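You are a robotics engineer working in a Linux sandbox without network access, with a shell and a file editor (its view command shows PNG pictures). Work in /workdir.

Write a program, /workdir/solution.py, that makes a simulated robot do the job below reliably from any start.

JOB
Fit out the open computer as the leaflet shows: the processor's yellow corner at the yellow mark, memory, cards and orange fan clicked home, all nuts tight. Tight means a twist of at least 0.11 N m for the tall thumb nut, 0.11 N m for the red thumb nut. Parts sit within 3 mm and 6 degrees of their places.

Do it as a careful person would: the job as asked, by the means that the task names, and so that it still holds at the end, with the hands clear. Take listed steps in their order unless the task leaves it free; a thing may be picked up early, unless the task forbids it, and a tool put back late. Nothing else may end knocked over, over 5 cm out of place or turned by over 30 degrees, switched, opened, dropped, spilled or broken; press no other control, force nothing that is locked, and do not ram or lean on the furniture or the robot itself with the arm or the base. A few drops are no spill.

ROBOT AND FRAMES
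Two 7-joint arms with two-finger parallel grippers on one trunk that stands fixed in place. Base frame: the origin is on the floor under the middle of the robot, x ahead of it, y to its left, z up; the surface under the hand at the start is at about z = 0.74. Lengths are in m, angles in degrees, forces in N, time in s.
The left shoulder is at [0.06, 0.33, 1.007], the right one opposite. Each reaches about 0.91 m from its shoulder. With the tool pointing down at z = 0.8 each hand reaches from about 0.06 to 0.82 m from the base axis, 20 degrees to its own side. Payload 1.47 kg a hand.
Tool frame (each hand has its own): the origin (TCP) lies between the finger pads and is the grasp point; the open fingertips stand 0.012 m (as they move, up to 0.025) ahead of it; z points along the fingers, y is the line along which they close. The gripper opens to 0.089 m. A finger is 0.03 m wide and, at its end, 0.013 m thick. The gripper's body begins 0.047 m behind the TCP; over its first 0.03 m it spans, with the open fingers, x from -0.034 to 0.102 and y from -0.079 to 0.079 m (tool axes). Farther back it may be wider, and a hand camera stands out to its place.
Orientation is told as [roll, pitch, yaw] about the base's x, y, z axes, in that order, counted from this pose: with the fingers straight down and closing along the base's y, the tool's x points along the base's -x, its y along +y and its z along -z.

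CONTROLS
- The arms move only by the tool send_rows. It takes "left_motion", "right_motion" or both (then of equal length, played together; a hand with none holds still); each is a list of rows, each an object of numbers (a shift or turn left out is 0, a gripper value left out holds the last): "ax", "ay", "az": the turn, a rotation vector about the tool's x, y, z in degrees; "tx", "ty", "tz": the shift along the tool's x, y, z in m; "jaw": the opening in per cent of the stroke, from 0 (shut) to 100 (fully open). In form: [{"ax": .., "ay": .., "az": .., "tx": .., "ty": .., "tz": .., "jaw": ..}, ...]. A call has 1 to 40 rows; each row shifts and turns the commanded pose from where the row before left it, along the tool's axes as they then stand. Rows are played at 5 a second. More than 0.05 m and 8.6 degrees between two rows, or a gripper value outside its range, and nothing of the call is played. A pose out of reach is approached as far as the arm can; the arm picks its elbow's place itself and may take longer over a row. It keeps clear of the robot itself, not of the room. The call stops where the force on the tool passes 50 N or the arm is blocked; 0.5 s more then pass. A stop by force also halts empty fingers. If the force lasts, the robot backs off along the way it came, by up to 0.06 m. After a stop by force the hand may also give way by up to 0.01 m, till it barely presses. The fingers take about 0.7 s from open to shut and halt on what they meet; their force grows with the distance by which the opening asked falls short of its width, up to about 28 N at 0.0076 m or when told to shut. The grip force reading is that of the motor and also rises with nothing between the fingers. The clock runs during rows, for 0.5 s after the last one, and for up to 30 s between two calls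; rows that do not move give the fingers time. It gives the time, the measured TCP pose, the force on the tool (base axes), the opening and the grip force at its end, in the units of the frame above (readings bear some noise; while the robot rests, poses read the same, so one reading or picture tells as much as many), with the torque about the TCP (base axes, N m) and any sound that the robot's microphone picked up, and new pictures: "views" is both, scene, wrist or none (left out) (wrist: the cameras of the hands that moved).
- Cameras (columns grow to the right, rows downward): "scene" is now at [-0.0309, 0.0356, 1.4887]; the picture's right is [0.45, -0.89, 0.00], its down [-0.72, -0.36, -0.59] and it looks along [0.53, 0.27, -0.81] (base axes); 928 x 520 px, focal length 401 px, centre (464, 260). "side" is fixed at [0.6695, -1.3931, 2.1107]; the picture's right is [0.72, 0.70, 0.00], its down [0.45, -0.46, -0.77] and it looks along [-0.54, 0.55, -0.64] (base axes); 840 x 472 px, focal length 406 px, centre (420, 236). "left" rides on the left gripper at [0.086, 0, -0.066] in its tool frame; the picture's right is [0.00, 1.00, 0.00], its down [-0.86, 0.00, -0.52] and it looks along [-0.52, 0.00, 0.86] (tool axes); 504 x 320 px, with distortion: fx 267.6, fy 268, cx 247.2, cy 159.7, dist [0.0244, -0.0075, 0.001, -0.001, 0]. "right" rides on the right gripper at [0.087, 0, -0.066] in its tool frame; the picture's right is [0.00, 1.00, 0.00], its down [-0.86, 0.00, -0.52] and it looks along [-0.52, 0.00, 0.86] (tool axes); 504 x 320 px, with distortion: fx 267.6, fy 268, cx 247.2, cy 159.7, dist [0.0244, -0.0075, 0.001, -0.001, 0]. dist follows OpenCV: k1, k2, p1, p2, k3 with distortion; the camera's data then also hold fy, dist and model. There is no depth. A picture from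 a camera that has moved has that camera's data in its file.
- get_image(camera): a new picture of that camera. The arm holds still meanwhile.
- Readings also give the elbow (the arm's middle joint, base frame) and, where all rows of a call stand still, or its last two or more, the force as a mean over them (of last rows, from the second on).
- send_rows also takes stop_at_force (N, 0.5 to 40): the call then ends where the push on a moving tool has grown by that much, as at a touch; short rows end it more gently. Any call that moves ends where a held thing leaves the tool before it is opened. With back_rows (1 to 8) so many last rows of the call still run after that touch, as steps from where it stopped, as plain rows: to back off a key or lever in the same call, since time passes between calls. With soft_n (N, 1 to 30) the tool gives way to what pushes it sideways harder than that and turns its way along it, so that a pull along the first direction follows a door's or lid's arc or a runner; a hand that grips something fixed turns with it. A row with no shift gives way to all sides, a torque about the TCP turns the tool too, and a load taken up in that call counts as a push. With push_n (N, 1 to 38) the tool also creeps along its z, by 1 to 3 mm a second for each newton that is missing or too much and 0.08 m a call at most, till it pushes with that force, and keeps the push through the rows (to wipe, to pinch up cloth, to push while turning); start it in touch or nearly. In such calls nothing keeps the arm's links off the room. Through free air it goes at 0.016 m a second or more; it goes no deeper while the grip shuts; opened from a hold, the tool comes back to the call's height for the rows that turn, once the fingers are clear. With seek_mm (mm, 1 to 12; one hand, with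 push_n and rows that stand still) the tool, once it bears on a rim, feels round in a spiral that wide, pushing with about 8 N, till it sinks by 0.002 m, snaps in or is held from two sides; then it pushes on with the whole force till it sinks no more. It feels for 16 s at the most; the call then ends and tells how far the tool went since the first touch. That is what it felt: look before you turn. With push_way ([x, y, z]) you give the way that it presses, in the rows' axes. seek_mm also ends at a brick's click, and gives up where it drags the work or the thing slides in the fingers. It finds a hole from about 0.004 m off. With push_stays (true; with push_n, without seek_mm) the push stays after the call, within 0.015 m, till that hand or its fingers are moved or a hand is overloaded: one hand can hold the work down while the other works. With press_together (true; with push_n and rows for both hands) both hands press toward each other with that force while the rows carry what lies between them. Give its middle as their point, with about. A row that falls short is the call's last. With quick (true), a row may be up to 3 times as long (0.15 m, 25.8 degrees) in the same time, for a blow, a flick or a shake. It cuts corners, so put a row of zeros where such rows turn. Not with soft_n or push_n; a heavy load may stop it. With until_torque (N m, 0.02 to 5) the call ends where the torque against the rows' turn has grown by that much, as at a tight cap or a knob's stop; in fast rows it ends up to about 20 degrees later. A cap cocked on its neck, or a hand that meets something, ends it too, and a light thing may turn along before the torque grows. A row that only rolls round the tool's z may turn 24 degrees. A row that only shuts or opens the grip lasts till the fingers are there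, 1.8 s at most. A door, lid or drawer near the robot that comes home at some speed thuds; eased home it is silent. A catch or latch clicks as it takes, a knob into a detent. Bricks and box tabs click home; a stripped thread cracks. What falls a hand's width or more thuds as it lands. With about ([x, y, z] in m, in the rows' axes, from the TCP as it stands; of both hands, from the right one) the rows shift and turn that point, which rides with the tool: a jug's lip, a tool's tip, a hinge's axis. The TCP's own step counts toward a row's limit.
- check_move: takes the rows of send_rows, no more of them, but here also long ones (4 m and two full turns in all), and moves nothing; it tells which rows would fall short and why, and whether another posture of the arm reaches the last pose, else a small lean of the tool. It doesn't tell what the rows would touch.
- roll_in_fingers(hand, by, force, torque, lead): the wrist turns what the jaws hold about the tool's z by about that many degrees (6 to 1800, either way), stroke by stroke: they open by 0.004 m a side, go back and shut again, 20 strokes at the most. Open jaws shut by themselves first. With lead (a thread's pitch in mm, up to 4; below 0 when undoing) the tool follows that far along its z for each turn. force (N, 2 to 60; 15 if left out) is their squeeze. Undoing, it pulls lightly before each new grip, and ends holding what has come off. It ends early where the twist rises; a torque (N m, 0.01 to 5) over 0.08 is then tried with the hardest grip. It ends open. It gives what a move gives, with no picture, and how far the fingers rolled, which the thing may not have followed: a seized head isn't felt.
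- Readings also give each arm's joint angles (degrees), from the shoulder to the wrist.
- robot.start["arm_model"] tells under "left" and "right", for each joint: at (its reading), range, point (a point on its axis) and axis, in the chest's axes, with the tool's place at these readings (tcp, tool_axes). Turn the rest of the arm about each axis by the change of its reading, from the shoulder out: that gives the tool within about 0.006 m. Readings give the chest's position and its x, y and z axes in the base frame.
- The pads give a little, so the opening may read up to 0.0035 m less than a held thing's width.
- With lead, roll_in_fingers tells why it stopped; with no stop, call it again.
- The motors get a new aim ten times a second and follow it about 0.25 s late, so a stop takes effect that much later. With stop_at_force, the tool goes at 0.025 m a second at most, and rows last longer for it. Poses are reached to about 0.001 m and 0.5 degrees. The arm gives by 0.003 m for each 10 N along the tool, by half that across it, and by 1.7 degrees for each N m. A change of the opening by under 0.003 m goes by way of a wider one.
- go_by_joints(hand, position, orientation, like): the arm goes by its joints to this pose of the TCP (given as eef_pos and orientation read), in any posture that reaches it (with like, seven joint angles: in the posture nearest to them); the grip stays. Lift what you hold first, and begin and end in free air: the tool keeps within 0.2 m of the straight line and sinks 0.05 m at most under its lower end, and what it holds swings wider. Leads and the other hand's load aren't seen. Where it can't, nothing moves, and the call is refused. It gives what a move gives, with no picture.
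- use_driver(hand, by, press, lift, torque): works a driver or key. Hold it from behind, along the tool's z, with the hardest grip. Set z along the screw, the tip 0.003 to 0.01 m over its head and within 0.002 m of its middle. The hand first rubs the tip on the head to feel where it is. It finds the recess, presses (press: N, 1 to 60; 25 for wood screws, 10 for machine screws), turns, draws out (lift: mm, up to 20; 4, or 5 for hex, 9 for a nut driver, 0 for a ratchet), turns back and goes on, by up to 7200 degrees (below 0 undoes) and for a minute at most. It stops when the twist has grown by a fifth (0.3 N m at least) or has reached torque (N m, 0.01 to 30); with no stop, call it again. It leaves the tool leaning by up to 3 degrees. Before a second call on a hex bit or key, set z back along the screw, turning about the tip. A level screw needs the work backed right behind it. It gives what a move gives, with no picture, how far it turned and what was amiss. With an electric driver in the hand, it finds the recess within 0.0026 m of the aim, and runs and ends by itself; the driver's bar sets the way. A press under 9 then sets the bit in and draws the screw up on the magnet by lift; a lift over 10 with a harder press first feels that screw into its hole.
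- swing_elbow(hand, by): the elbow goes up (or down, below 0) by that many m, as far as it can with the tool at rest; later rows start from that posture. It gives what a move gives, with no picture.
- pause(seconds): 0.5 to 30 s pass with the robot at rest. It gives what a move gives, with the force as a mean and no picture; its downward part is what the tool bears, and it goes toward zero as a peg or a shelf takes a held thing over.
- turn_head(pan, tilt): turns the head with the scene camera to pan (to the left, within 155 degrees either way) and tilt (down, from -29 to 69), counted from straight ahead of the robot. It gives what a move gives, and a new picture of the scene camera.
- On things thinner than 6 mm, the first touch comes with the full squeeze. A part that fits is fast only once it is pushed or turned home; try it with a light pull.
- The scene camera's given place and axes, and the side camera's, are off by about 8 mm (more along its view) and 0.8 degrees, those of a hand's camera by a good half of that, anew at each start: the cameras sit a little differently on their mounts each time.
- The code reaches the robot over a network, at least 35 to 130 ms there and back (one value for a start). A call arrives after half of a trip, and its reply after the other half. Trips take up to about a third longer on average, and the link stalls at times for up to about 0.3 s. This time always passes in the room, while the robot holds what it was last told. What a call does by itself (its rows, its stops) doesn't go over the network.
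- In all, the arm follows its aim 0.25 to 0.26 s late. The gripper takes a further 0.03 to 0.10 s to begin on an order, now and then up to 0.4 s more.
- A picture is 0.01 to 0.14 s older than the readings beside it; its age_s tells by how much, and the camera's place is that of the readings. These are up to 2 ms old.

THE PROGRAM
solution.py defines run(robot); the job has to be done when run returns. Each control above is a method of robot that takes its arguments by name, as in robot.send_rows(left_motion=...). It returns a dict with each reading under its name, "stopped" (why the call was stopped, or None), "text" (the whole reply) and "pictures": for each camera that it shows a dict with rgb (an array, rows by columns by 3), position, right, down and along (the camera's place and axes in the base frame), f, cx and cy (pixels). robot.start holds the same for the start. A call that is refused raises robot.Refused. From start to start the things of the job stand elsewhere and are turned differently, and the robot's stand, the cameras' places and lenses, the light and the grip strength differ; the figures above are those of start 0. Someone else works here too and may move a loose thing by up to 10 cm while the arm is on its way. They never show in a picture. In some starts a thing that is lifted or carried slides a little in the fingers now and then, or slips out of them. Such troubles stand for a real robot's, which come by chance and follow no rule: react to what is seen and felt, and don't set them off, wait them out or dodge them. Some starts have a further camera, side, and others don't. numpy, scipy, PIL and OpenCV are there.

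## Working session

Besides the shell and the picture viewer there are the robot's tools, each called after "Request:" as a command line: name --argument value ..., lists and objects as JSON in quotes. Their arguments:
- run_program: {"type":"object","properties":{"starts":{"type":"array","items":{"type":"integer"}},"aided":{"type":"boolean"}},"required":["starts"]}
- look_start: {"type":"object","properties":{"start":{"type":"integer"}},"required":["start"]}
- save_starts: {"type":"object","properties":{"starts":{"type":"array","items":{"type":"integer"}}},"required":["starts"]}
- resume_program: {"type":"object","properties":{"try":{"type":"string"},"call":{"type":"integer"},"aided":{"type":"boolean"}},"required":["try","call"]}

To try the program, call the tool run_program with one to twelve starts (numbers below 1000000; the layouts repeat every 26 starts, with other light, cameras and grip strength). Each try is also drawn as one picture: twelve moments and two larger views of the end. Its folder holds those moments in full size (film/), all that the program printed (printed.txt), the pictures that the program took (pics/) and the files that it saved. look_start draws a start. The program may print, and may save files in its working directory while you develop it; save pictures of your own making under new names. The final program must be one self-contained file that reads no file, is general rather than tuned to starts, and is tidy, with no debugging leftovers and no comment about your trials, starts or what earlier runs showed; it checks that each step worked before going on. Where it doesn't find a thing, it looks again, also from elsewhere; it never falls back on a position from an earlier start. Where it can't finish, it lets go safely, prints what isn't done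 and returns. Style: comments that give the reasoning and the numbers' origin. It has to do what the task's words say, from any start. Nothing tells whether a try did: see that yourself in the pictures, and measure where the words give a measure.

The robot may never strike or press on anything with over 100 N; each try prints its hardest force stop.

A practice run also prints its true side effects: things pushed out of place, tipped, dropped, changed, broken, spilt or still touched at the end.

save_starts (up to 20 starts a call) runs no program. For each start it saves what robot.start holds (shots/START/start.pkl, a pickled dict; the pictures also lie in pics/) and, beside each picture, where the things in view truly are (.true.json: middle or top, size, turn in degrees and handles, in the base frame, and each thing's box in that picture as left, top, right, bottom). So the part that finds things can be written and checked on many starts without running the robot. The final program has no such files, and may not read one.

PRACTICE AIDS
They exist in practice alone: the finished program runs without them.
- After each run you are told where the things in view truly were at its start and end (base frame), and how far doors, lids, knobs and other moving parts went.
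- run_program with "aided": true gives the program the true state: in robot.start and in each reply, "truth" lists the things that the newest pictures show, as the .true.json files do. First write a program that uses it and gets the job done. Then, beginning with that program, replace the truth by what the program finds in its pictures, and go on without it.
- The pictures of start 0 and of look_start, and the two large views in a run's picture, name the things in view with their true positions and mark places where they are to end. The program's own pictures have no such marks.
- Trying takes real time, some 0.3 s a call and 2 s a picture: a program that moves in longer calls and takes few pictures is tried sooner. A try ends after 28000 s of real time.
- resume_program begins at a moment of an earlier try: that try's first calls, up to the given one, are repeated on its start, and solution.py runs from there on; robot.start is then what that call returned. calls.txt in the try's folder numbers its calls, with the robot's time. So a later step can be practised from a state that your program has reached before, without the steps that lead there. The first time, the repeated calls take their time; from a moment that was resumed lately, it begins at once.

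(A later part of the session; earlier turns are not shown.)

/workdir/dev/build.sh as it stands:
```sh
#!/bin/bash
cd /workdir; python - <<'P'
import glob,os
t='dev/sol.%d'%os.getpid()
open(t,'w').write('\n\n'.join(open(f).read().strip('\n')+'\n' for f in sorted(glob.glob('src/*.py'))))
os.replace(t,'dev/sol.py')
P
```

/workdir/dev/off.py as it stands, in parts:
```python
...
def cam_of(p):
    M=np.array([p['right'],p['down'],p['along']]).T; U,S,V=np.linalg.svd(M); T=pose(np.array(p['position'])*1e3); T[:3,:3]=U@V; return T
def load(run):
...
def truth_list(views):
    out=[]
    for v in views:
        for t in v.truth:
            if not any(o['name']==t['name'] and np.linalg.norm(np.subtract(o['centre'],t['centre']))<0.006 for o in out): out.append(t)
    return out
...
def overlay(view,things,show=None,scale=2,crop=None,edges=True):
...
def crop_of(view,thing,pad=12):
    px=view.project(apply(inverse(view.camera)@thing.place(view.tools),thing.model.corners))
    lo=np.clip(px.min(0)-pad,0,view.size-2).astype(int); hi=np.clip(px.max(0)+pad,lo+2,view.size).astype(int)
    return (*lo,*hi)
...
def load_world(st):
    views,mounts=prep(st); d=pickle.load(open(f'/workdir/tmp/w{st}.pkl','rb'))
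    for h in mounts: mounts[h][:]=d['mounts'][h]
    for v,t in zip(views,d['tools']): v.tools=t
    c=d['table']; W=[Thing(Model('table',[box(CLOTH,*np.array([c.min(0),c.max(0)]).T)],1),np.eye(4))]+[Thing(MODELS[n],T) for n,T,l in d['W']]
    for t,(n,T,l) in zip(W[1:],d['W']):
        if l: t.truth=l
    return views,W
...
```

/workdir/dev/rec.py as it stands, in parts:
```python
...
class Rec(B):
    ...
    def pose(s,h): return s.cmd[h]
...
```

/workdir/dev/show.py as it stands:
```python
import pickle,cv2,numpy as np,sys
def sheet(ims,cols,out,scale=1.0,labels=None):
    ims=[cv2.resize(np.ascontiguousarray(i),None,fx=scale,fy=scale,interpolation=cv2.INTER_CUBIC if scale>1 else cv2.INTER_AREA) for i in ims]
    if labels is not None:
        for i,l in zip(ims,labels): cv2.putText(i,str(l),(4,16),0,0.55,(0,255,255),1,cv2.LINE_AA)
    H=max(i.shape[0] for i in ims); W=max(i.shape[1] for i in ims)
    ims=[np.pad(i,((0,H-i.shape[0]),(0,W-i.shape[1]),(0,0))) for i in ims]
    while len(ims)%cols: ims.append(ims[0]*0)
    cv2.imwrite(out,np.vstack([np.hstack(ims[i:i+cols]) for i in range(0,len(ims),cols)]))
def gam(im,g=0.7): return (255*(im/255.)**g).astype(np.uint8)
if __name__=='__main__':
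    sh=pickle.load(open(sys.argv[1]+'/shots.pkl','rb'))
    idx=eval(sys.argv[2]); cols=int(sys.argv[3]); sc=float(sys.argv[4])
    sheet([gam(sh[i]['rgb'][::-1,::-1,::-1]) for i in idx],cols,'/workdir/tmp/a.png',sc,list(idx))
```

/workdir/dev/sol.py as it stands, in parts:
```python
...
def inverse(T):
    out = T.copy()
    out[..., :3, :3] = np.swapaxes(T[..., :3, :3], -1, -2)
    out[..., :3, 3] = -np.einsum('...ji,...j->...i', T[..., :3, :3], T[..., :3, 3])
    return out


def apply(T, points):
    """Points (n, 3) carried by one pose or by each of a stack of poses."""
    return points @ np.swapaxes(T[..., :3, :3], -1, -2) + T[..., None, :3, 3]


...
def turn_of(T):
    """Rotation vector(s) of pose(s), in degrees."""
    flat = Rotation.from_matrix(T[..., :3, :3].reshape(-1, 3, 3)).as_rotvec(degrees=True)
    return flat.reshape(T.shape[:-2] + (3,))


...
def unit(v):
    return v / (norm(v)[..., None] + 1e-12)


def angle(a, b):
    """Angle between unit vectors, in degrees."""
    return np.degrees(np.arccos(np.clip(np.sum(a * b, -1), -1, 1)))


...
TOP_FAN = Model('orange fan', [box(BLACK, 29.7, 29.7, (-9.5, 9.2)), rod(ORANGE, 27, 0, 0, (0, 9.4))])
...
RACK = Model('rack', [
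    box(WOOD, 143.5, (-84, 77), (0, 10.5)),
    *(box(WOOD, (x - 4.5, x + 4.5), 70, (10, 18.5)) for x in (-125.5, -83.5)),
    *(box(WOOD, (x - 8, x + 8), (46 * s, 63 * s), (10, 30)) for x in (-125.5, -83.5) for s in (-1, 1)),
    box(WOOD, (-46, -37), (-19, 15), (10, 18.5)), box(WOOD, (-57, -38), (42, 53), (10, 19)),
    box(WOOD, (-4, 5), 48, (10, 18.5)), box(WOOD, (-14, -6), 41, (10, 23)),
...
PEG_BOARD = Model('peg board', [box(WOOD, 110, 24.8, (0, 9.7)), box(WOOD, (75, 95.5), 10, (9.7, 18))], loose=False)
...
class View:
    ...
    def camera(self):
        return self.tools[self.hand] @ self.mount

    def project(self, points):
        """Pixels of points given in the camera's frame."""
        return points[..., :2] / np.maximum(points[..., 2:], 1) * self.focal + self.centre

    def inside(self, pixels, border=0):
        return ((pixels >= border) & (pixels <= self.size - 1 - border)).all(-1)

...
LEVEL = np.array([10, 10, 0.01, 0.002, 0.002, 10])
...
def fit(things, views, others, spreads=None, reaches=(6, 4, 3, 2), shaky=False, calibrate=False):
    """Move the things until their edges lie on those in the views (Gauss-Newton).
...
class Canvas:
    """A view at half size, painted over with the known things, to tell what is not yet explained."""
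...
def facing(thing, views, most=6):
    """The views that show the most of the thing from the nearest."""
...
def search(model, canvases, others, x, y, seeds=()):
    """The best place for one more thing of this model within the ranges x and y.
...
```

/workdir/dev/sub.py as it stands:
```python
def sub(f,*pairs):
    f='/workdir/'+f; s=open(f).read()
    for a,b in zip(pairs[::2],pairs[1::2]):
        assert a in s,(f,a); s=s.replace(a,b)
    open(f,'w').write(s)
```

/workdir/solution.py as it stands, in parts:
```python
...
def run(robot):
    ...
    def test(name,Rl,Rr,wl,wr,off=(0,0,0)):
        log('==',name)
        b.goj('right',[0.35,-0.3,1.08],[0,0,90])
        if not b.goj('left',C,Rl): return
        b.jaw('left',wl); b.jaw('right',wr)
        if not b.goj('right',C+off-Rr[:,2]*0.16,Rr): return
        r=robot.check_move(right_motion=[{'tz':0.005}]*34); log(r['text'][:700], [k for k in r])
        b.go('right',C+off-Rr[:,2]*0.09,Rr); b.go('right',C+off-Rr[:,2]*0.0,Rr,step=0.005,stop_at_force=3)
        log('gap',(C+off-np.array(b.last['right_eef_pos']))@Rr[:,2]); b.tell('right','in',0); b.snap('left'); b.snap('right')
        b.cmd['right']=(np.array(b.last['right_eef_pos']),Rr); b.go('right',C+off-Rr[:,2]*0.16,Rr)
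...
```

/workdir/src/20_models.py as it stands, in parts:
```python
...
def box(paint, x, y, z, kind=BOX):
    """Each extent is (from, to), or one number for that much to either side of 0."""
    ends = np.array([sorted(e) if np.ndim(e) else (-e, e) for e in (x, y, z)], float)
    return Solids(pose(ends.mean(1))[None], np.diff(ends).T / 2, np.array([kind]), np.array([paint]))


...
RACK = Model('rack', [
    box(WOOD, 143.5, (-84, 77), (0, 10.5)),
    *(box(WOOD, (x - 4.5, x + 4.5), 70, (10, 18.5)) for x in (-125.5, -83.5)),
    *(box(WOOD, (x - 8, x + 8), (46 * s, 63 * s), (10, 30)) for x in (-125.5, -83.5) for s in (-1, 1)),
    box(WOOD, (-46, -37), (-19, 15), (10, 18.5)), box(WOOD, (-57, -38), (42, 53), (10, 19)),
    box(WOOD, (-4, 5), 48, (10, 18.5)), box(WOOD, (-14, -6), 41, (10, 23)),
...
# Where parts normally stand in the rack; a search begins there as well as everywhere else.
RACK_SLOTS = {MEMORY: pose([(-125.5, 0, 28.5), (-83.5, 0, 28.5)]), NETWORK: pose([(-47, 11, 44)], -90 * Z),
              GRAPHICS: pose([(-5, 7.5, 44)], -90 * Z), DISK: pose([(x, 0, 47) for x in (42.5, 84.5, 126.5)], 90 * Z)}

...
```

```bash
cd /workdir && cat > tmp/t6.py <<'P'
import sys; sys.path.insert(0,'/workdir/dev')
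from off import *
ims=[]
for st in (0,10,15,4):
    views,ref=load_world(st); L=truth_list(views); c=ref[0].model.corners; x,y=np.array([c.min(0),c.max(0)]).T[:2]
    model=RACK; W=ref[:2]; t=[t for t in ref if t.model is model][0]
    C=[Canvas(v,W) for v in views if v.hand=='left' and v.tag!='case']
    s,g,m=search(model,C,W,x,y); d=[l for l in L if l['name']=='memory stick']
    print(st,t.T[:2,3],turn_of(t.T)[2],'found',s.T[:2,3],turn_of(s.T)[2],g,m,[apply(inverse(t.T),np.array([l['centre']])*1e3)[0] for l in d])
    v=facing(t,[c.view for c in C])[0]; cr=crop_of(v,t)
    ims+=[cv2.resize(overlay(v,w,scale=2,crop=cr),(470,340)) for w in (ref,W+[s])]
sheet(ims,4,'tmp/a.png',1)
P
python tmp/t6.py
```

```text
0 [515.59 634.18] -0.4904277339039379 found [527.62 634.24] -0.43646145207346154 0.40748792435402775 0.2391841779975278 [array([-127.56,   -4.28,   28.  ]), array([-85.56,  -3.92,  28.  ])]
10 [472.59 571.92] -0.18219114881283702 found [471.8  571.33] -0.5201745785912908 -0.15444487862925108 0.2543604651162791 [array([-125.58,   -3.32,   28.  ]), array([-83.58,  -3.18,  28.  ])]
15 [515.37 546.91] 0.9913281855292451 found [514.66 540.45] -178.9625636678906 0.8014964244296728 0.28502080443828015 [array([-128.43,   -2.69,   28.  ]), array([-86.44,  -3.42,  28.  ])]
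4 [520.92 553.43] -4.811842533967685 found [519.46 553.99] -4.70784967488977 0.8002496575477139 0.28032178217821785 [array([-127.03,   -4.1 ,   28.  ]), array([-84.92,  -3.56,  28.  ])]
```

View /workdir/tmp/a.png

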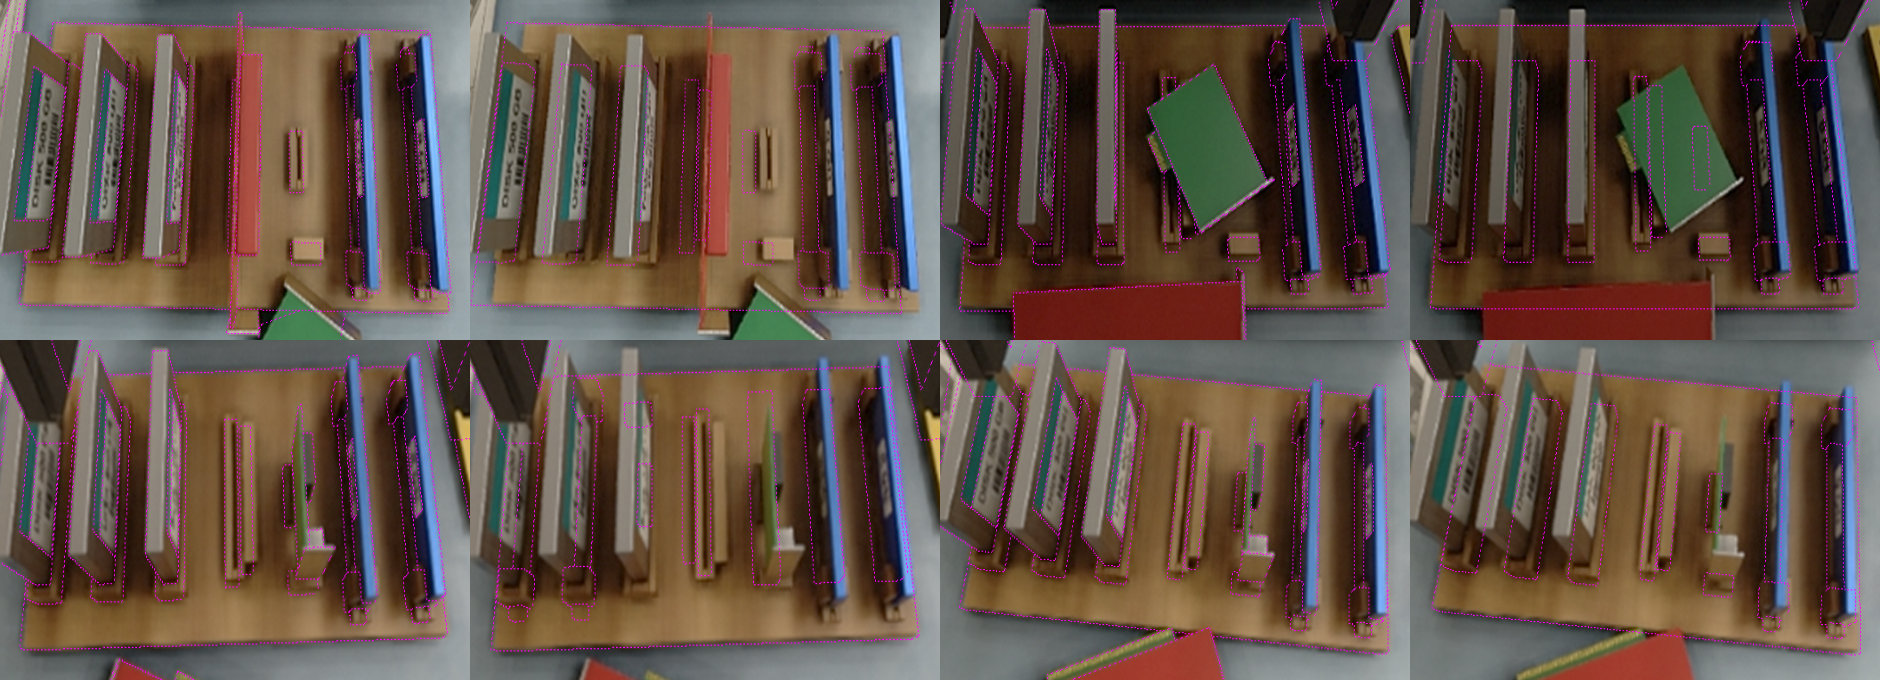

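```bash
cd /workdir && python - <<'P'
import sys; sys.path.insert(0,'dev')
from sub import sub
sub('src/20_models.py',"box(WOOD, 143.5, (-84, 77), (0, 10.5))","box(WOOD, 143.5, 80.5, (0, 10.5))","(-46, -37), (-19, 15)","(-46, -37), (-15.5, 18.5)","(-57, -38), (42, 53)","(-57, -38), (45.5, 56.5)",
"(-125.5, -83.5)),\n    *(box","(-126.5, -84.5)),\n    *(box","for x in (-125.5, -83.5) for s","for x in (-126.5, -84.5) for s","(-125.5, 0, 28.5), (-83.5, 0, 28.5)","(-126.5, 0, 28), (-84.5, 0, 28)")
from off import *
for st in (0,2,5,7,15,21):
    views,W=load_world(st); lv=[v for v in views if v.hand=='left']; r=[t for t in W if t.model is RACK][0]; r.T=r.T@pose((0,-3.5,0)); m=fit([r],facing(r,lv),W,[LEVEL],(4,3,2))
    print(st,m,[(t.model.name[:4],*(inverse(r.T)@t.T)[:3,3].round(1).tolist()) for t in W if t.model in RACK_SLOTS and t.T[2,2]>0.99])
P
cat dev/kin0.py dev/rec.py dev/exp.py; python - <<'P'
import pickle; a=pickle.load(open('/workdir/dev/arm0.pkl','rb')); print(a)
P
```

```text
0 [0.37] [('disk', 41.9, -0.0, 47.0), ('disk', 84.3, 0.2, 47.0), ('disk', 126.8, 0.1, 47.0), ('memo', -126.8, -0.2, 28.0), ('memo', -84.8, 0.5, 28.0), ('grap', -6.3, 6.7, 44.0)]
2 [0.39] [('disk', 42.5, 0.4, 47.0), ('disk', 85.0, 0.2, 47.0), ('disk', 127.5, -0.0, 47.0), ('memo', -127.0, -0.6, 28.0), ('memo', -84.9, 0.0, 28.0), ('grap', -6.8, 7.5, 44.0), ('netw', -49.0, 13.1, 44.0)]
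5 [0.36] [('disk', 43.1, -0.1, 47.0), ('disk', 85.6, 0.4, 47.0), ('disk', 128.1, 0.3, 47.0), ('memo', -125.5, -0.2, 28.0), ('memo', -83.6, -0.5, 28.0), ('grap', -5.2, 7.5, 44.0)]
7 [0.3] [('disk', 42.9, -0.2, 47.0), ('disk', 85.3, -0.4, 47.0), ('disk', 127.9, -0.4, 47.0), ('memo', -126.8, -1.0, 28.0), ('memo', -85.0, -1.1, 28.0), ('grap', -5.8, 7.3, 44.0), ('netw', -48.3, 12.6, 44.0)]
15 [0.32] [('disk', 41.5, 1.7, 47.0), ('disk', 83.8, 0.8, 47.0), ('disk', 126.0, 0.4, 47.0), ('memo', -127.4, -1.2, 28.0), ('memo', -85.1, -0.9, 28.0), ('netw', -49.1, 13.1, 44.0)]
21 [0.35] [('disk', 41.2, 1.6, 47.0), ('disk', 83.6, 1.9, 47.0), ('disk', 125.7, 0.4, 47.0), ('memo', -127.2, -0.8, 28.0), ('memo', -85.0, -0.1, 28.0), ('grap', -6.7, 8.8, 44.0)]
import numpy as np, pickle
from scipy.spatial.transform import Rotation as Rot
R0=np.diag([-1.,1,-1])
def ori2R(o): return Rot.from_euler('xyz',o,degrees=True).as_matrix()@R0
def rod(a,t):
    K=np.array([[0,-a[2],a[1]],[a[2],0,-a[0]],[-a[1],a[0],0]])
    return np.eye(3)+np.sin(t)*K+(1-np.cos(t))*K@K
class Arm:
    def __init__(s,m,chest=np.array([0,0,1.0066])):
        s.at=np.radians(m['at']); s.rng=np.radians(m['range']); s.pt=np.array(m['point'])+chest; s.ax=np.array(m['axis']); s.ax/=np.linalg.norm(s.ax,axis=1)[:,None]
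        s.tcp=np.array(m['tcp'])+chest; s.R=np.array(m['tool_axes']).T
    def fk(s,q):
        R=np.eye(3);t=np.zeros(3);P=[];A=[]
        for i in range(7):
            P.append(R@s.pt[i]+t);A.append(R@s.ax[i])
            Ri=rod(s.ax[i],q[i]-s.at[i])
            t=t+R@(s.pt[i]-Ri@s.pt[i]);R=R@Ri
        return R@s.tcp+t,R@s.R,np.array(P),np.array(A)
    def ik(s,p,R,q,it=60):
        q=q.copy()
        for i in range(it):
            t,Rc,P,A=s.fk(q)
            e=np.r_[p-t,0.3*Rot.from_matrix(R@Rc.T).as_rotvec()]
            if np.linalg.norm(e)<2e-4: return q,True
            J=np.vstack([np.cross(A,t-P).T,0.3*A.T])
            dq=J.T@np.linalg.solve(J@J.T+1e-4*np.eye(6),e)
            dq*=min(1,0.3/np.abs(dq).max())
            q=np.clip(q+dq,s.rng[:,0],s.rng[:,1])
        return q,False
if __name__=='__main__':
    m=pickle.load(open('dev/arm0.pkl','rb'))
    for h in m:
        a=Arm(m[h])
        t,R,P,A=a.fk(np.zeros(7)); print(h,np.round(t,4),np.round(R,3),np.round(P,4),np.round(A,3),sep='\n')
    a=Arm(m['left'])
    for q,p in (([-145.9, -22.8, 122.8, 113.5, 41.0, 40.3, 133.4],[0.6184, 0.5022, 0.9201]),([-59.2, -1.6, 53.2, 136.0, 25.1, 10.9, 151.0],[0.5987, 0.4, 0.9479])):
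        print(a.fk(np.radians(q))[0]-p)
    a=Arm(m['right'])
    for z in (0.75,0.8,0.85,0.9):
      for tilt in (0,10,20,30,45):
        q=a.at.copy(); q[0]=0
        for r in np.arange(0.5,1.0,0.005):
            q2,ok=a.ik(np.array([0.06+r,-0.33,z]),ori2R([0,-tilt,0]),q)
            if not ok: break
            q=q2
        print(z,tilt,round(r,3),np.round(np.degrees(q)))
import sys; sys.path.insert(0,'/workdir/dev')
from base0 import *
from kin0 import Arm
CAMP=np.array([0.0865,0,-0.066]); TILT=np.radians(31.1)
CAMR=np.array([[0,1,0],[-np.cos(TILT),0,-np.sin(TILT)],[-np.sin(TILT),0,np.cos(TILT)]]).T
LOG=open('log.txt','w') if os.path.exists('printed.txt') else sys.stdout
def log(*a): print(*a,file=LOG,flush=True)
class Rec(B):
    def __init__(s,robot):
        super().__init__(robot); s.shots=[]; s.arm={h:Arm(robot.start['arm_model'][h]) for h in('left','right')}
        s.cmd={h:B.pose(s,h) for h in ('left','right')}
    def pose(s,h): return s.cmd[h]
    def rep(s,what,h,t0):
        p,R=B.pose(s,h); pc,Rc=s.cmd[h]
        log(what,h,np.round(pc,4),np.round(R2ori(Rc),1),'err',np.round((p-pc)*1e3,1),np.round(np.degrees(Rot.from_matrix(R@Rc.T).as_rotvec()),1),'F',s.last[h+'_force'],'w',s.last[h+'_width'],s.last['stopped'],'dt',round(s.last['time_s']-t0,1))
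    def move(s,h,p,o,step=0.04,jaw=None,**kw):
        R=ori2R(o) if np.ndim(o)==1 else o; t0=s.last['time_s']
        rows=s.rows(h,np.array(p,float),R,step,jaw=jaw)
        for i in range(0,len(rows),40):
            s.last=s.r.send_rows(**{h+'_motion':rows[i:i+40]},**kw)
        s.cmd[h]=(np.array(p,float),R); s.rep('move',h,t0)
        return s.last
    def snap(s,h,tag=''):
        r=s.r.get_image(camera=h)
        p=dict(r['pictures'][h]); p['hand']=h; p['tcp']=s.last[h+'_eef_pos']; p['ori']=s.last[h+'_orientation']; p['truth']=r.get('truth'); p['tag']=tag; p['q']=s.last[h+'_joint angles']; p['width']=s.last[h+'_width']
        p['cmd']=s.cmd[h]; p['cmds']=dict(s.cmd); p['last']={k:v for k,v in s.last.items() if k not in('pictures','truth')}
        s.shots.append(p)
    def save(s): pickle.dump(s.shots,open('shots.pkl','wb'))
    def best_q(s,h,p,R):
        a=s.arm[h]; q0=np.radians(s.last[h+'_joint angles']); best=None
        sg=-1 if h=='left' else 1
        az=np.arctan2(p[1]-a.pt[0][1],p[0]-a.pt[0][0])
        for j3 in (0,-0.6,0.6):
          for j7 in (-2.4,0,2.4):
            q,ok=a.ik(p,R,np.array([sg*az-j3*0.8,0.3,j3,1.6,0,1.2,j7]),40)
            if ok:
                c=np.abs(q-q0).max()*0.3+abs(q[2])+abs(q[4])*0.5+3*max(0,abs(q[6])-2.9)
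                if best is None or c<best[0]: best=(c,q)
        return None if best is None else best[1]
    def goj(s,h,p,R):
        if np.ndim(R)==1: R=ori2R(R)
        p=np.array(p,float); q=s.best_q(h,p,R)
        if q is None: log('unreachable',p); return False
        t0=s.last['time_s']
        try: s.last=s.r.go_by_joints(hand=h,position=[float(x) for x in p],orientation=[float(x) for x in R2ori(R)],like=[float(x) for x in np.degrees(q)])
        except s.r.Refused as e: log('refused',p,R2ori(R),e); return False
        s.cmd[h]=(p,R); s.rep('goj',h,t0)
        return True
    def view(s,h,T,yaw,pitch,d,zmin=0.86,tag='',n=1):
        R=ori2R([0,pitch,yaw]); al=R@CAMR[:,2]+0.15*(-R@CAMR[:,1]); al/=np.linalg.norm(al)
        while True:
            p=np.array(T)-al*d-R@CAMP
            if (p+R[:,2]*0.02)[2]>=zmin: break
            d+=0.005
        if s.best_q(h,p,R) is None: log('skip',p); return
        p0,Rc=s.pose(h)
        if Rot.from_matrix(Rc.T@R).magnitude()>0.6 or np.linalg.norm(p-p0)>0.09 and min(p[2],p0[2])<0.86:
            if p0[2]<0.93: s.move(h,[p0[0],p0[1],0.93],Rc)
            if not s.goj(h,[p[0],p[1],max(p[2],0.93)],R): return
        if np.linalg.norm(s.pose(h)[0]-p)>0.0001: s.move(h,p,R,stop_at_force=None) if False else s.move(h,p,R)
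        for i in range(n): s.snap(h,tag)
def th(robot,name):
    return [t for t in robot.start['truth'] if t['name']==name]
import sys; sys.path.insert(0,'/workdir/dev')
from rec import *
from lay import layout
START=int(os.getcwd().split('start')[-1]) if 'start' in os.getcwd() else 0
def tip(w): return 0.012+np.sqrt(.055**2-(.035465-(.089-w)/2)**2)-.042039
def Rz(a): return Rot.from_euler('z',a,degrees=True).as_matrix()
def aim(T,yaw,pitch,d):
    R=ori2R([0,pitch,yaw]); al=R@CAMR[:,2]-0.15*R@CAMR[:,1]; al/=np.linalg.norm(al)
    return np.array(T)-al*d-R@CAMP,R
UP=np.array([0,0,1.])
class X(Rec):
    def __init__(s,robot):
        super().__init__(robot); s.L=layout(START); c=s.part('open computer case'); s.cp=np.array(c['centre'][:2]+[0.74]); s.cy=c['yaw']
    def part(s,n,i=0): return sorted([t for t in s.L if t['name']==n],key=lambda t:t['centre'][0])[i]
    def case(s,x,y,z): return s.cp+Rz(s.cy)@np.array([x,y,z])/1e3
    def incase(s,p): return np.round((np.array(p)-s.cp)@Rz(s.cy)*1e3,1)
    def raw(s,h,rows,**kw):
        t0=s.last['time_s']
        s.last=s.r.send_rows(**{h+'_motion':rows},**kw); s.after(h,'raw %s'%kw,t0)
    def after(s,h,what,t0):
        s.cmd[h]=(B.pose(s,h)[0],s.cmd[h][1] if 'soft' not in what and 'roll' not in what else B.pose(s,h)[1]); s.tell(h,what,t0)
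    def tell(s,h,what,t0):
        l=s.last; extra=[x for x in l['text'].split('\n') if not any(x.startswith(k) for k in('left_','right_','time_s','chest','head pan','left joints','right joints'))]
        log(' ',what,'case',s.incase(l[h+'_eef_pos']),l[h+'_orientation'],'F',l[h+'_force'],l.get(h+'_mean force'),'T',l[h+'_ft_torque'],'w',l[h+'_width'],l[h+'_finger_force'],'dt',round(l['time_s']-t0,1),' | '.join(extra)[:500])
    def jaw(s,h,w):
        t0=s.last['time_s']; s.last=s.r.send_rows(**{h+'_motion':[{'jaw':float(np.clip(w/0.089*100,0,100))}]}); s.tell(h,'jaw %g'%w,t0)
    def go(s,h,p,R,**kw):
        t0=s.last['time_s']; s.move(h,p,R,**kw)
        if s.last['stopped']: s.after(h,'stopped',t0)
    def up(s,h,z): p,R=s.cmd[h]; s.go(h,[p[0],p[1],z],R)
    def pick(s,h,xy,ztip,R,w,wo,touch=False):
        if np.ndim(R)==1: R=ori2R(R)
        p=np.array([xy[0],xy[1],ztip])-R[:,2]*tip(w)
        s.goj(h,[p[0],p[1],0.93],R) or (s.goj(h,[p[0]-0.04,p[1]+0.02,0.93],R),s.go(h,[p[0],p[1],0.88],R)); s.jaw(h,wo)
        s.go(h,p+UP*0.03,R); s.snap(h,'pre')
        s.go(h,p+UP*(-0.004 if touch else 0),R,step=0.005,stop_at_force=3)
        s.jaw(h,0); s.snap(h,'closed'); s.go(h,s.cmd[h][0]+UP*0.03,R,step=0.01); s.up(h,0.96); s.tell(h,'lifted',0); s.snap(h,'held')
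    def truth(s,cam,names):
        r=s.r.get_image(camera=cam)
        for t in r.get('truth') or []:
            if any(n in t['name'] for n in names): log('   truth',t['name'],t['centre'],s.incase(t['centre']),t['yaw'],round((t['yaw']-s.cy+180)%360-180),t['tilt'])
    def present(s,tag,below,long):
        P=np.array([0.42,0.25,1.0]); T=P-UP*below
        s.goj('left',P,[0,0,90]); s.goj('right',*aim(T,90,-55,0.21 if long else 0.17))
        for yaw in (90,135,180,225,270):
            s.goj('left',P,[0,0,yaw]); s.snap('right',tag)
        if long:
            s.goj('left',P,[0,0,90 if long==1 else 180]); s.move('right',*aim(T,90,-55,0.15)); s.snap('right',tag); s.move('right',*aim(T,90,-55,0.21))
        s.move('right',*aim(T,90,-55,0.21 if long else 0.19))
        for yaw in (90,180):
            R=Rot.from_euler('x',-50,degrees=True).as_matrix()@ori2R([0,0,yaw])
            if s.goj('left',T-R[:,2]*below,R): s.snap('right',tag)
        s.goj('left',P,[0,0,90]); s.goj('right',[0.35,-0.15,1.08],[0,0,90]); s.snap('left','held2'); s.save()
    def put(s,h,x,y,zfoot,below,yaw,pitch=0,off=(0,0),zs=0.98):
        """hold a part whose foot is `below` under the TCP (vertical) over case point; stop 4 mm above zfoot"""
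        R=ori2R([0,pitch,s.cy+yaw]); p=s.case(x,y,zfoot)+UP*below+np.array([*off,0])
        s.up(h,zs); s.goj(h,[p[0],p[1],zs],R); s.go(h,p+UP*0.025,R); s.snap(h,'over'); s.go(h,p+UP*0.004,R,step=0.007,stop_at_force=5); s.tell(h,'above',0)
    def away(s,h,wo,names):
        s.jaw(h,wo); s.go(h,s.cmd[h][0]+UP*0.03,s.cmd[h][1],step=0.01); s.snap(h,'after'); s.truth(h,names); s.up(h,0.96); s.save()
{'left': {'at': [-67.33, -19.6, 42.0, 123.2, 13.63, 72.14, 148.74], 'range': [[-175.0, 175.0], [-116.0, 118.0], [-175.0, 175.0], [-3.0, 181.0], [-175.0, 175.0], [-95.0, 178.0], [-175.0, 175.0]], 'point': [[0.06, 0.33, 0.0], [0.06, 0.33, 0.0], [0.0221, 0.2393, 0.276], [0.0687, 0.2597, 0.2891], [0.3765, 0.4253, 0.2556], [0.3765, 0.4253, 0.2556], [0.4414, 0.4648, 0.1585]], 'axis': [[0.0, 0.0, -1.0], [-0.9227, 0.3855, 0.0], [0.1293, 0.3096, -0.942], [-0.4427, 0.8681, 0.2245], [-0.8133, -0.4942, 0.3072], [-0.5193, 0.8546, 0.0002], [0.0006, 0.0001, 1.0]], 'slides': [False, False, False, False, False, False, False], 'tcp': [0.4413, 0.4648, 0.0087], 'tool_axes': [[-1.0, -0.0004, 0.0006], [-0.0004, 1.0, -0.0001], [-0.0006, -0.0001, -1.0]]}, 'right': {'at': [37.47, 13.56, 6.2, 87.57, -1.48, 78.94, -136.23], 'range': [[-175.0, 175.0], [-116.0, 118.0], [-175.0, 175.0], [-3.0, 181.0], [-175.0, 175.0], [-95.0, 178.0], [-175.0, 175.0]], 'point': [[0.06, -0.33, 0.0], [0.06, -0.33, 0.0], [0.1145, -0.2882, 0.2848], [0.1513, -0.2528, 0.2726], [0.4061, -0.0114, 0.283], [0.4061, -0.0114, 0.283], [0.461, 0.0412, 0.186]], 'axis': [[0.0, 0.0, 1.0], [-0.6084, 0.7936, 0.0], [0.186, 0.1426, 0.9721], [-0.6882, 0.7251, 0.0253], [0.7085, 0.6792, -0.1917], [-0.692, 0.7219, 0.0], [0.0001, 0.0001, -1.0]], 'slides': [False, False, False, False, False, False, False], 'tcp': [0.461, 0.0412, 0.0362], 'tool_axes':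 [[-1.0, -0.0003, -0.0001], [-0.0003, 1.0, 0.0001], [0.0001, 0.0001, -1.0]]}}
```

```bash
cd /workdir
python - <<'P'
import sys; sys.path.insert(0,'dev')
from sub import sub
sub('src/20_models.py',"pose([(-47, 11, 44)], -90 * Z)","pose([(-48.8, 13, 44)], -90 * Z)","pose([(-5, 7.5, 44)], -90 * Z)","pose([(-6.2, 7.5, 44)], -90 * Z)","(-126.5, 0, 28), (-84.5, 0, 28)","(-126.8, 0, 28), (-84.8, 0, 28)")
import pickle,glob,numpy as np,cv2
np.set_printoptions(precision=2,suppress=True,linewidth=160)
R=[];ims=[]
for f in sorted(glob.glob('shots/*/start.pkl')):
    s=pickle.load(open(f,'rb')); R.append([*s['left_eef_pos'],*s['left_orientation'],*s['right_eef_pos'],*s['right_orientation'],*s['chest position'],s['chest axes'][0][1]])
    st=int(f.split('/')[1])
    if 'side' in s['pictures'] and len(ims)<40: ims.append((st,s['pictures']['side']))
R=np.array(R); print(R.min(0),R.max(0),sep='\n'); print([(st,np.round(p['position'],2).tolist()) for st,p in ims][:14]); print(s.keys())
from show import sheet
sheet([cv2.resize(p['rgb'][...,::-1],None,fx=1,fy=1) for st,p in ims[:4]],2,'tmp/a.png',1)
P
```

```text
[ 0.19  0.31  1.01 -0.1  -0.1  -0.1   0.39 -0.44  1.01 -0.1  -0.1  -0.1  -0.   -0.    1.01  0.  ]
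[0.45 0.71 1.12 0.1  0.1  0.1  0.51 0.08 1.12 0.1  0.1  0.2  0.   0.   1.01 0.  ]
[(0, [0.67, -1.39, 2.11]), (1, [0.78, -1.07, 2.32]), (10, [-0.6, -2.34, 1.47]), (1002, [0.76, 0.42, 2.31]), (11, [-0.55, -2.05, 1.97]), (113, [-0.53, -2.14, 1.92]), (115, [-0.62, -2.3, 1.24]), (12, [-0.94, -3.0, 1.8]), (13, [-1.09, -2.43, 2.16]), (139, [-1.03, -2.94, 1.87]), (14, [-0.9, -2.68, 1.33]), (141, [0.73, -1.05, 2.33]), (15, [-0.6, -2.24, 1.74]), (16, [-1.14, -2.88, 1.98])]
dict_keys(['stopped', 'text', 'time_s', 'left_eef_pos', 'left_orientation', 'left_force', 'left_ft_torque', 'left_width', 'left_finger_force', 'left_joint angles', 'left_elbow', 'right_eef_pos', 'right_orientation', 'right_force', 'right_ft_torque', 'right_width', 'right_finger_force', 'right_joint angles', 'right_elbow', 'chest position', 'chest axes', 'head pan, tilt', 'pictures'])
```

View /workdir/tmp/a.png

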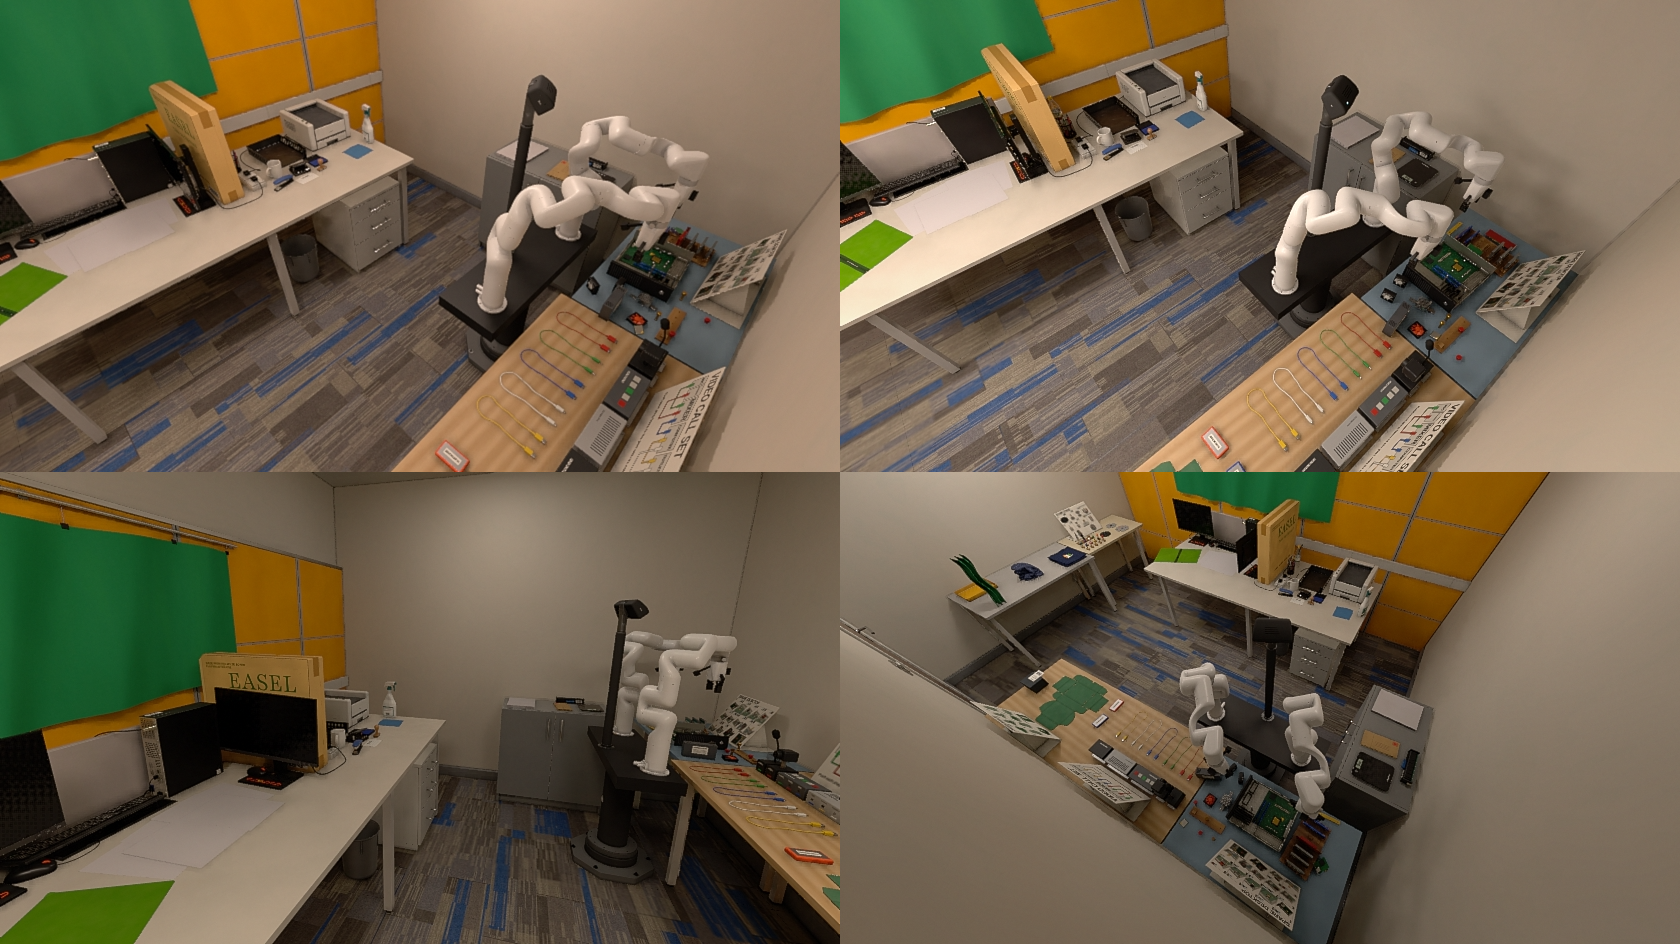

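```bash
cd /workdir && cat > tmp/t7.py <<'P'
import sys; sys.path.insert(0,'/workdir/dev')
from off import *
ims=[]
for st in (0,12):
    views,W=load_world(st); c=W[0].model.corners; lo=c.min(0); pb=[t for t in W if t.model is PEG_BOARD][0].T[:3,3]; o=np.array([pb[0]-365,pb[1]-135,740]); print(lo,c.max(0),o)
    sc=[(v.inside(v.project(apply(inverse(v.camera),o+np.array([[330,-60,40],[300,-60,150],[330,-60,250]])))).sum(),i) for i,v in enumerate(views)]
    for n,i in sorted(sc)[::-1][:4]:
        v=views[i]; im=gam(v.rgb[...,::-1]).copy()
        for z,col in ((0,(0,255,0)),(100,(0,255,255)),(200,(0,0,255))):
            for x in (200,300,400):
                for y in (0,-100):
                    p=v.project(apply(inverse(v.camera),(o+(x,y,z))[None]))[0].astype(int); cv2.circle(im,tuple(map(int,p)),2,col,-1)
                    if z==0: cv2.putText(im,f'{x},{y}',tuple(map(int,p)),0,0.35,col)
        ims.append(im); print(st,i,v.camera[:3,3]-o)
sheet(ims,4,'tmp/a.png',0.95)
P
python tmp/t7.py
```

```text
[298. -58. 715.] [882. 862. 740.] [300.71 -55.48 740.  ]
0 20 [305.55  11.13 431.71]
0 16 [322.64  65.92 325.21]
0 14 [201.53 152.14 313.51]
0 2 [119.18 469.12 423.66]
[ 346. -114.  715.] [938. 806. 740.] [ 350.91 -105.52  740.  ]
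12 20 [254.79  59.14 430.65]
12 16 [267.95 122.23 328.24]
12 14 [146.75 198.66 319.52]
12 17 [261.07 190.38 306.43]
```

View /workdir/tmp/a.png

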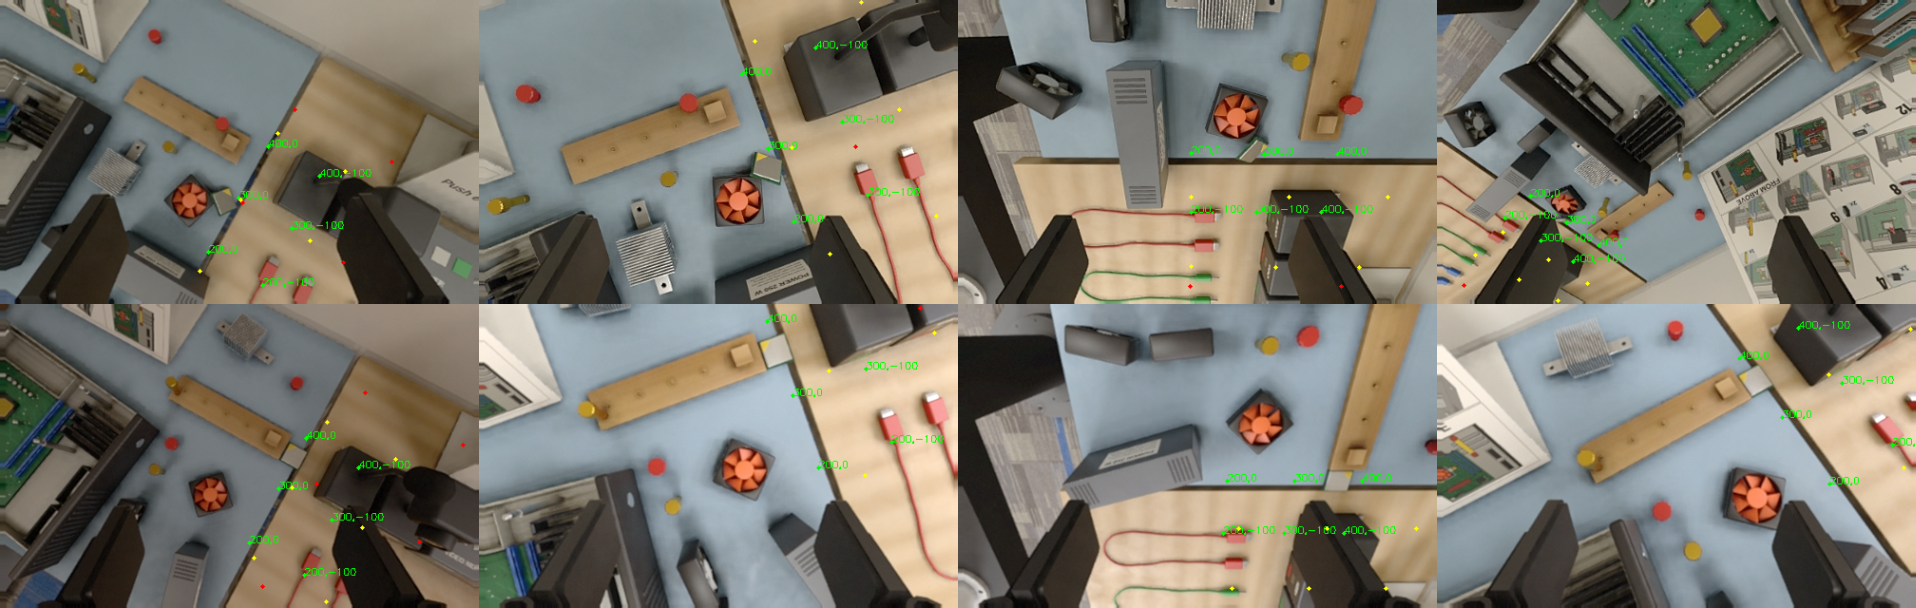

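```bash
cd /workdir && cat > tmp/t8.py <<'P'
import sys; sys.path.insert(0,'/workdir/dev')
from off import *
import glob
ims=[]
O={0:(300.5,-55.5),1:None,10:(250.5,-105.5),12:(350.5,-105.5),15:None,2:None,4:(300.5,-155.5),5:(250.5,-105.5),7:(350.5,-155.5)}
for st in (0,10,12,4,5,7):
  for cam in ('side','scene'):
    s=pickle.load(open(f'shots/{st}/start.pkl','rb'))
    if cam not in s['pictures']: continue
    p=s['pictures'][cam]; C=inverse(cam_of(p)); o=np.array([*O[st],740.])
    def pr(P): q=apply(C,np.array(P,float)+o); return q[:,:2]/q[:,2:]*p['f']+(p['cx'],p['cy'])
    pts=[(x,-100,z) for x in (200,300,400) for z in (0,100,200,300)]+[(365,135,10)]; px=pr(pts); c=px[:12].mean(0).astype(int); r=int(np.ptp(px[:12],axis=0).max()*0.7)
    if c.min()<r*0.5 or c[0]>p['rgb'].shape[1]-r*0.3 or c[1]>p['rgb'].shape[0]-r*0.3: continue
    k=300/(2*r); M=np.array([[k,0,-(c[0]-r)*k],[0,k,-(c[1]-r)*k]]); im=cv2.warpAffine(gam(p['rgb'][...,::-1].copy()),M,(300,300),flags=cv2.INTER_CUBIC)
    for P,q in zip(pts,(px-(c-r))*k): cv2.circle(im,tuple(map(int,q)),2,(0,255,0) if P[0]==300 else (0,0,255) if P[0]==200 else (255,255,0),-1)
    ims.append(im)
ims=ims[:6]
for st in (7,18,0):
    views,W=load_world(st); t=[t for t in W if t.model is TOP_FAN][0]
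    vs=[v for v in facing(t,[v for v in views if v.hand=='left'],12) if angle(unit(v.camera[:3,3]-t.T[:3,3]),Z)>22][:2]
    for v in vs:
        e=apply(inverse(t.T),v.camera[:3,3][None])[0]; im=cv2.resize(overlay(v,W,scale=2,crop=crop_of(v,t,5),edges=False),(300,300),interpolation=cv2.INTER_CUBIC); im=(255*(im/255.)**0.6).astype(np.uint8); cv2.putText(im,str(e.round()),(2,15),0,0.5,(0,255,0)); ims.append(im)
sheet(ims,6,'tmp/a.png',1)
P
python tmp/t8.py
```

```text
(no output)
```

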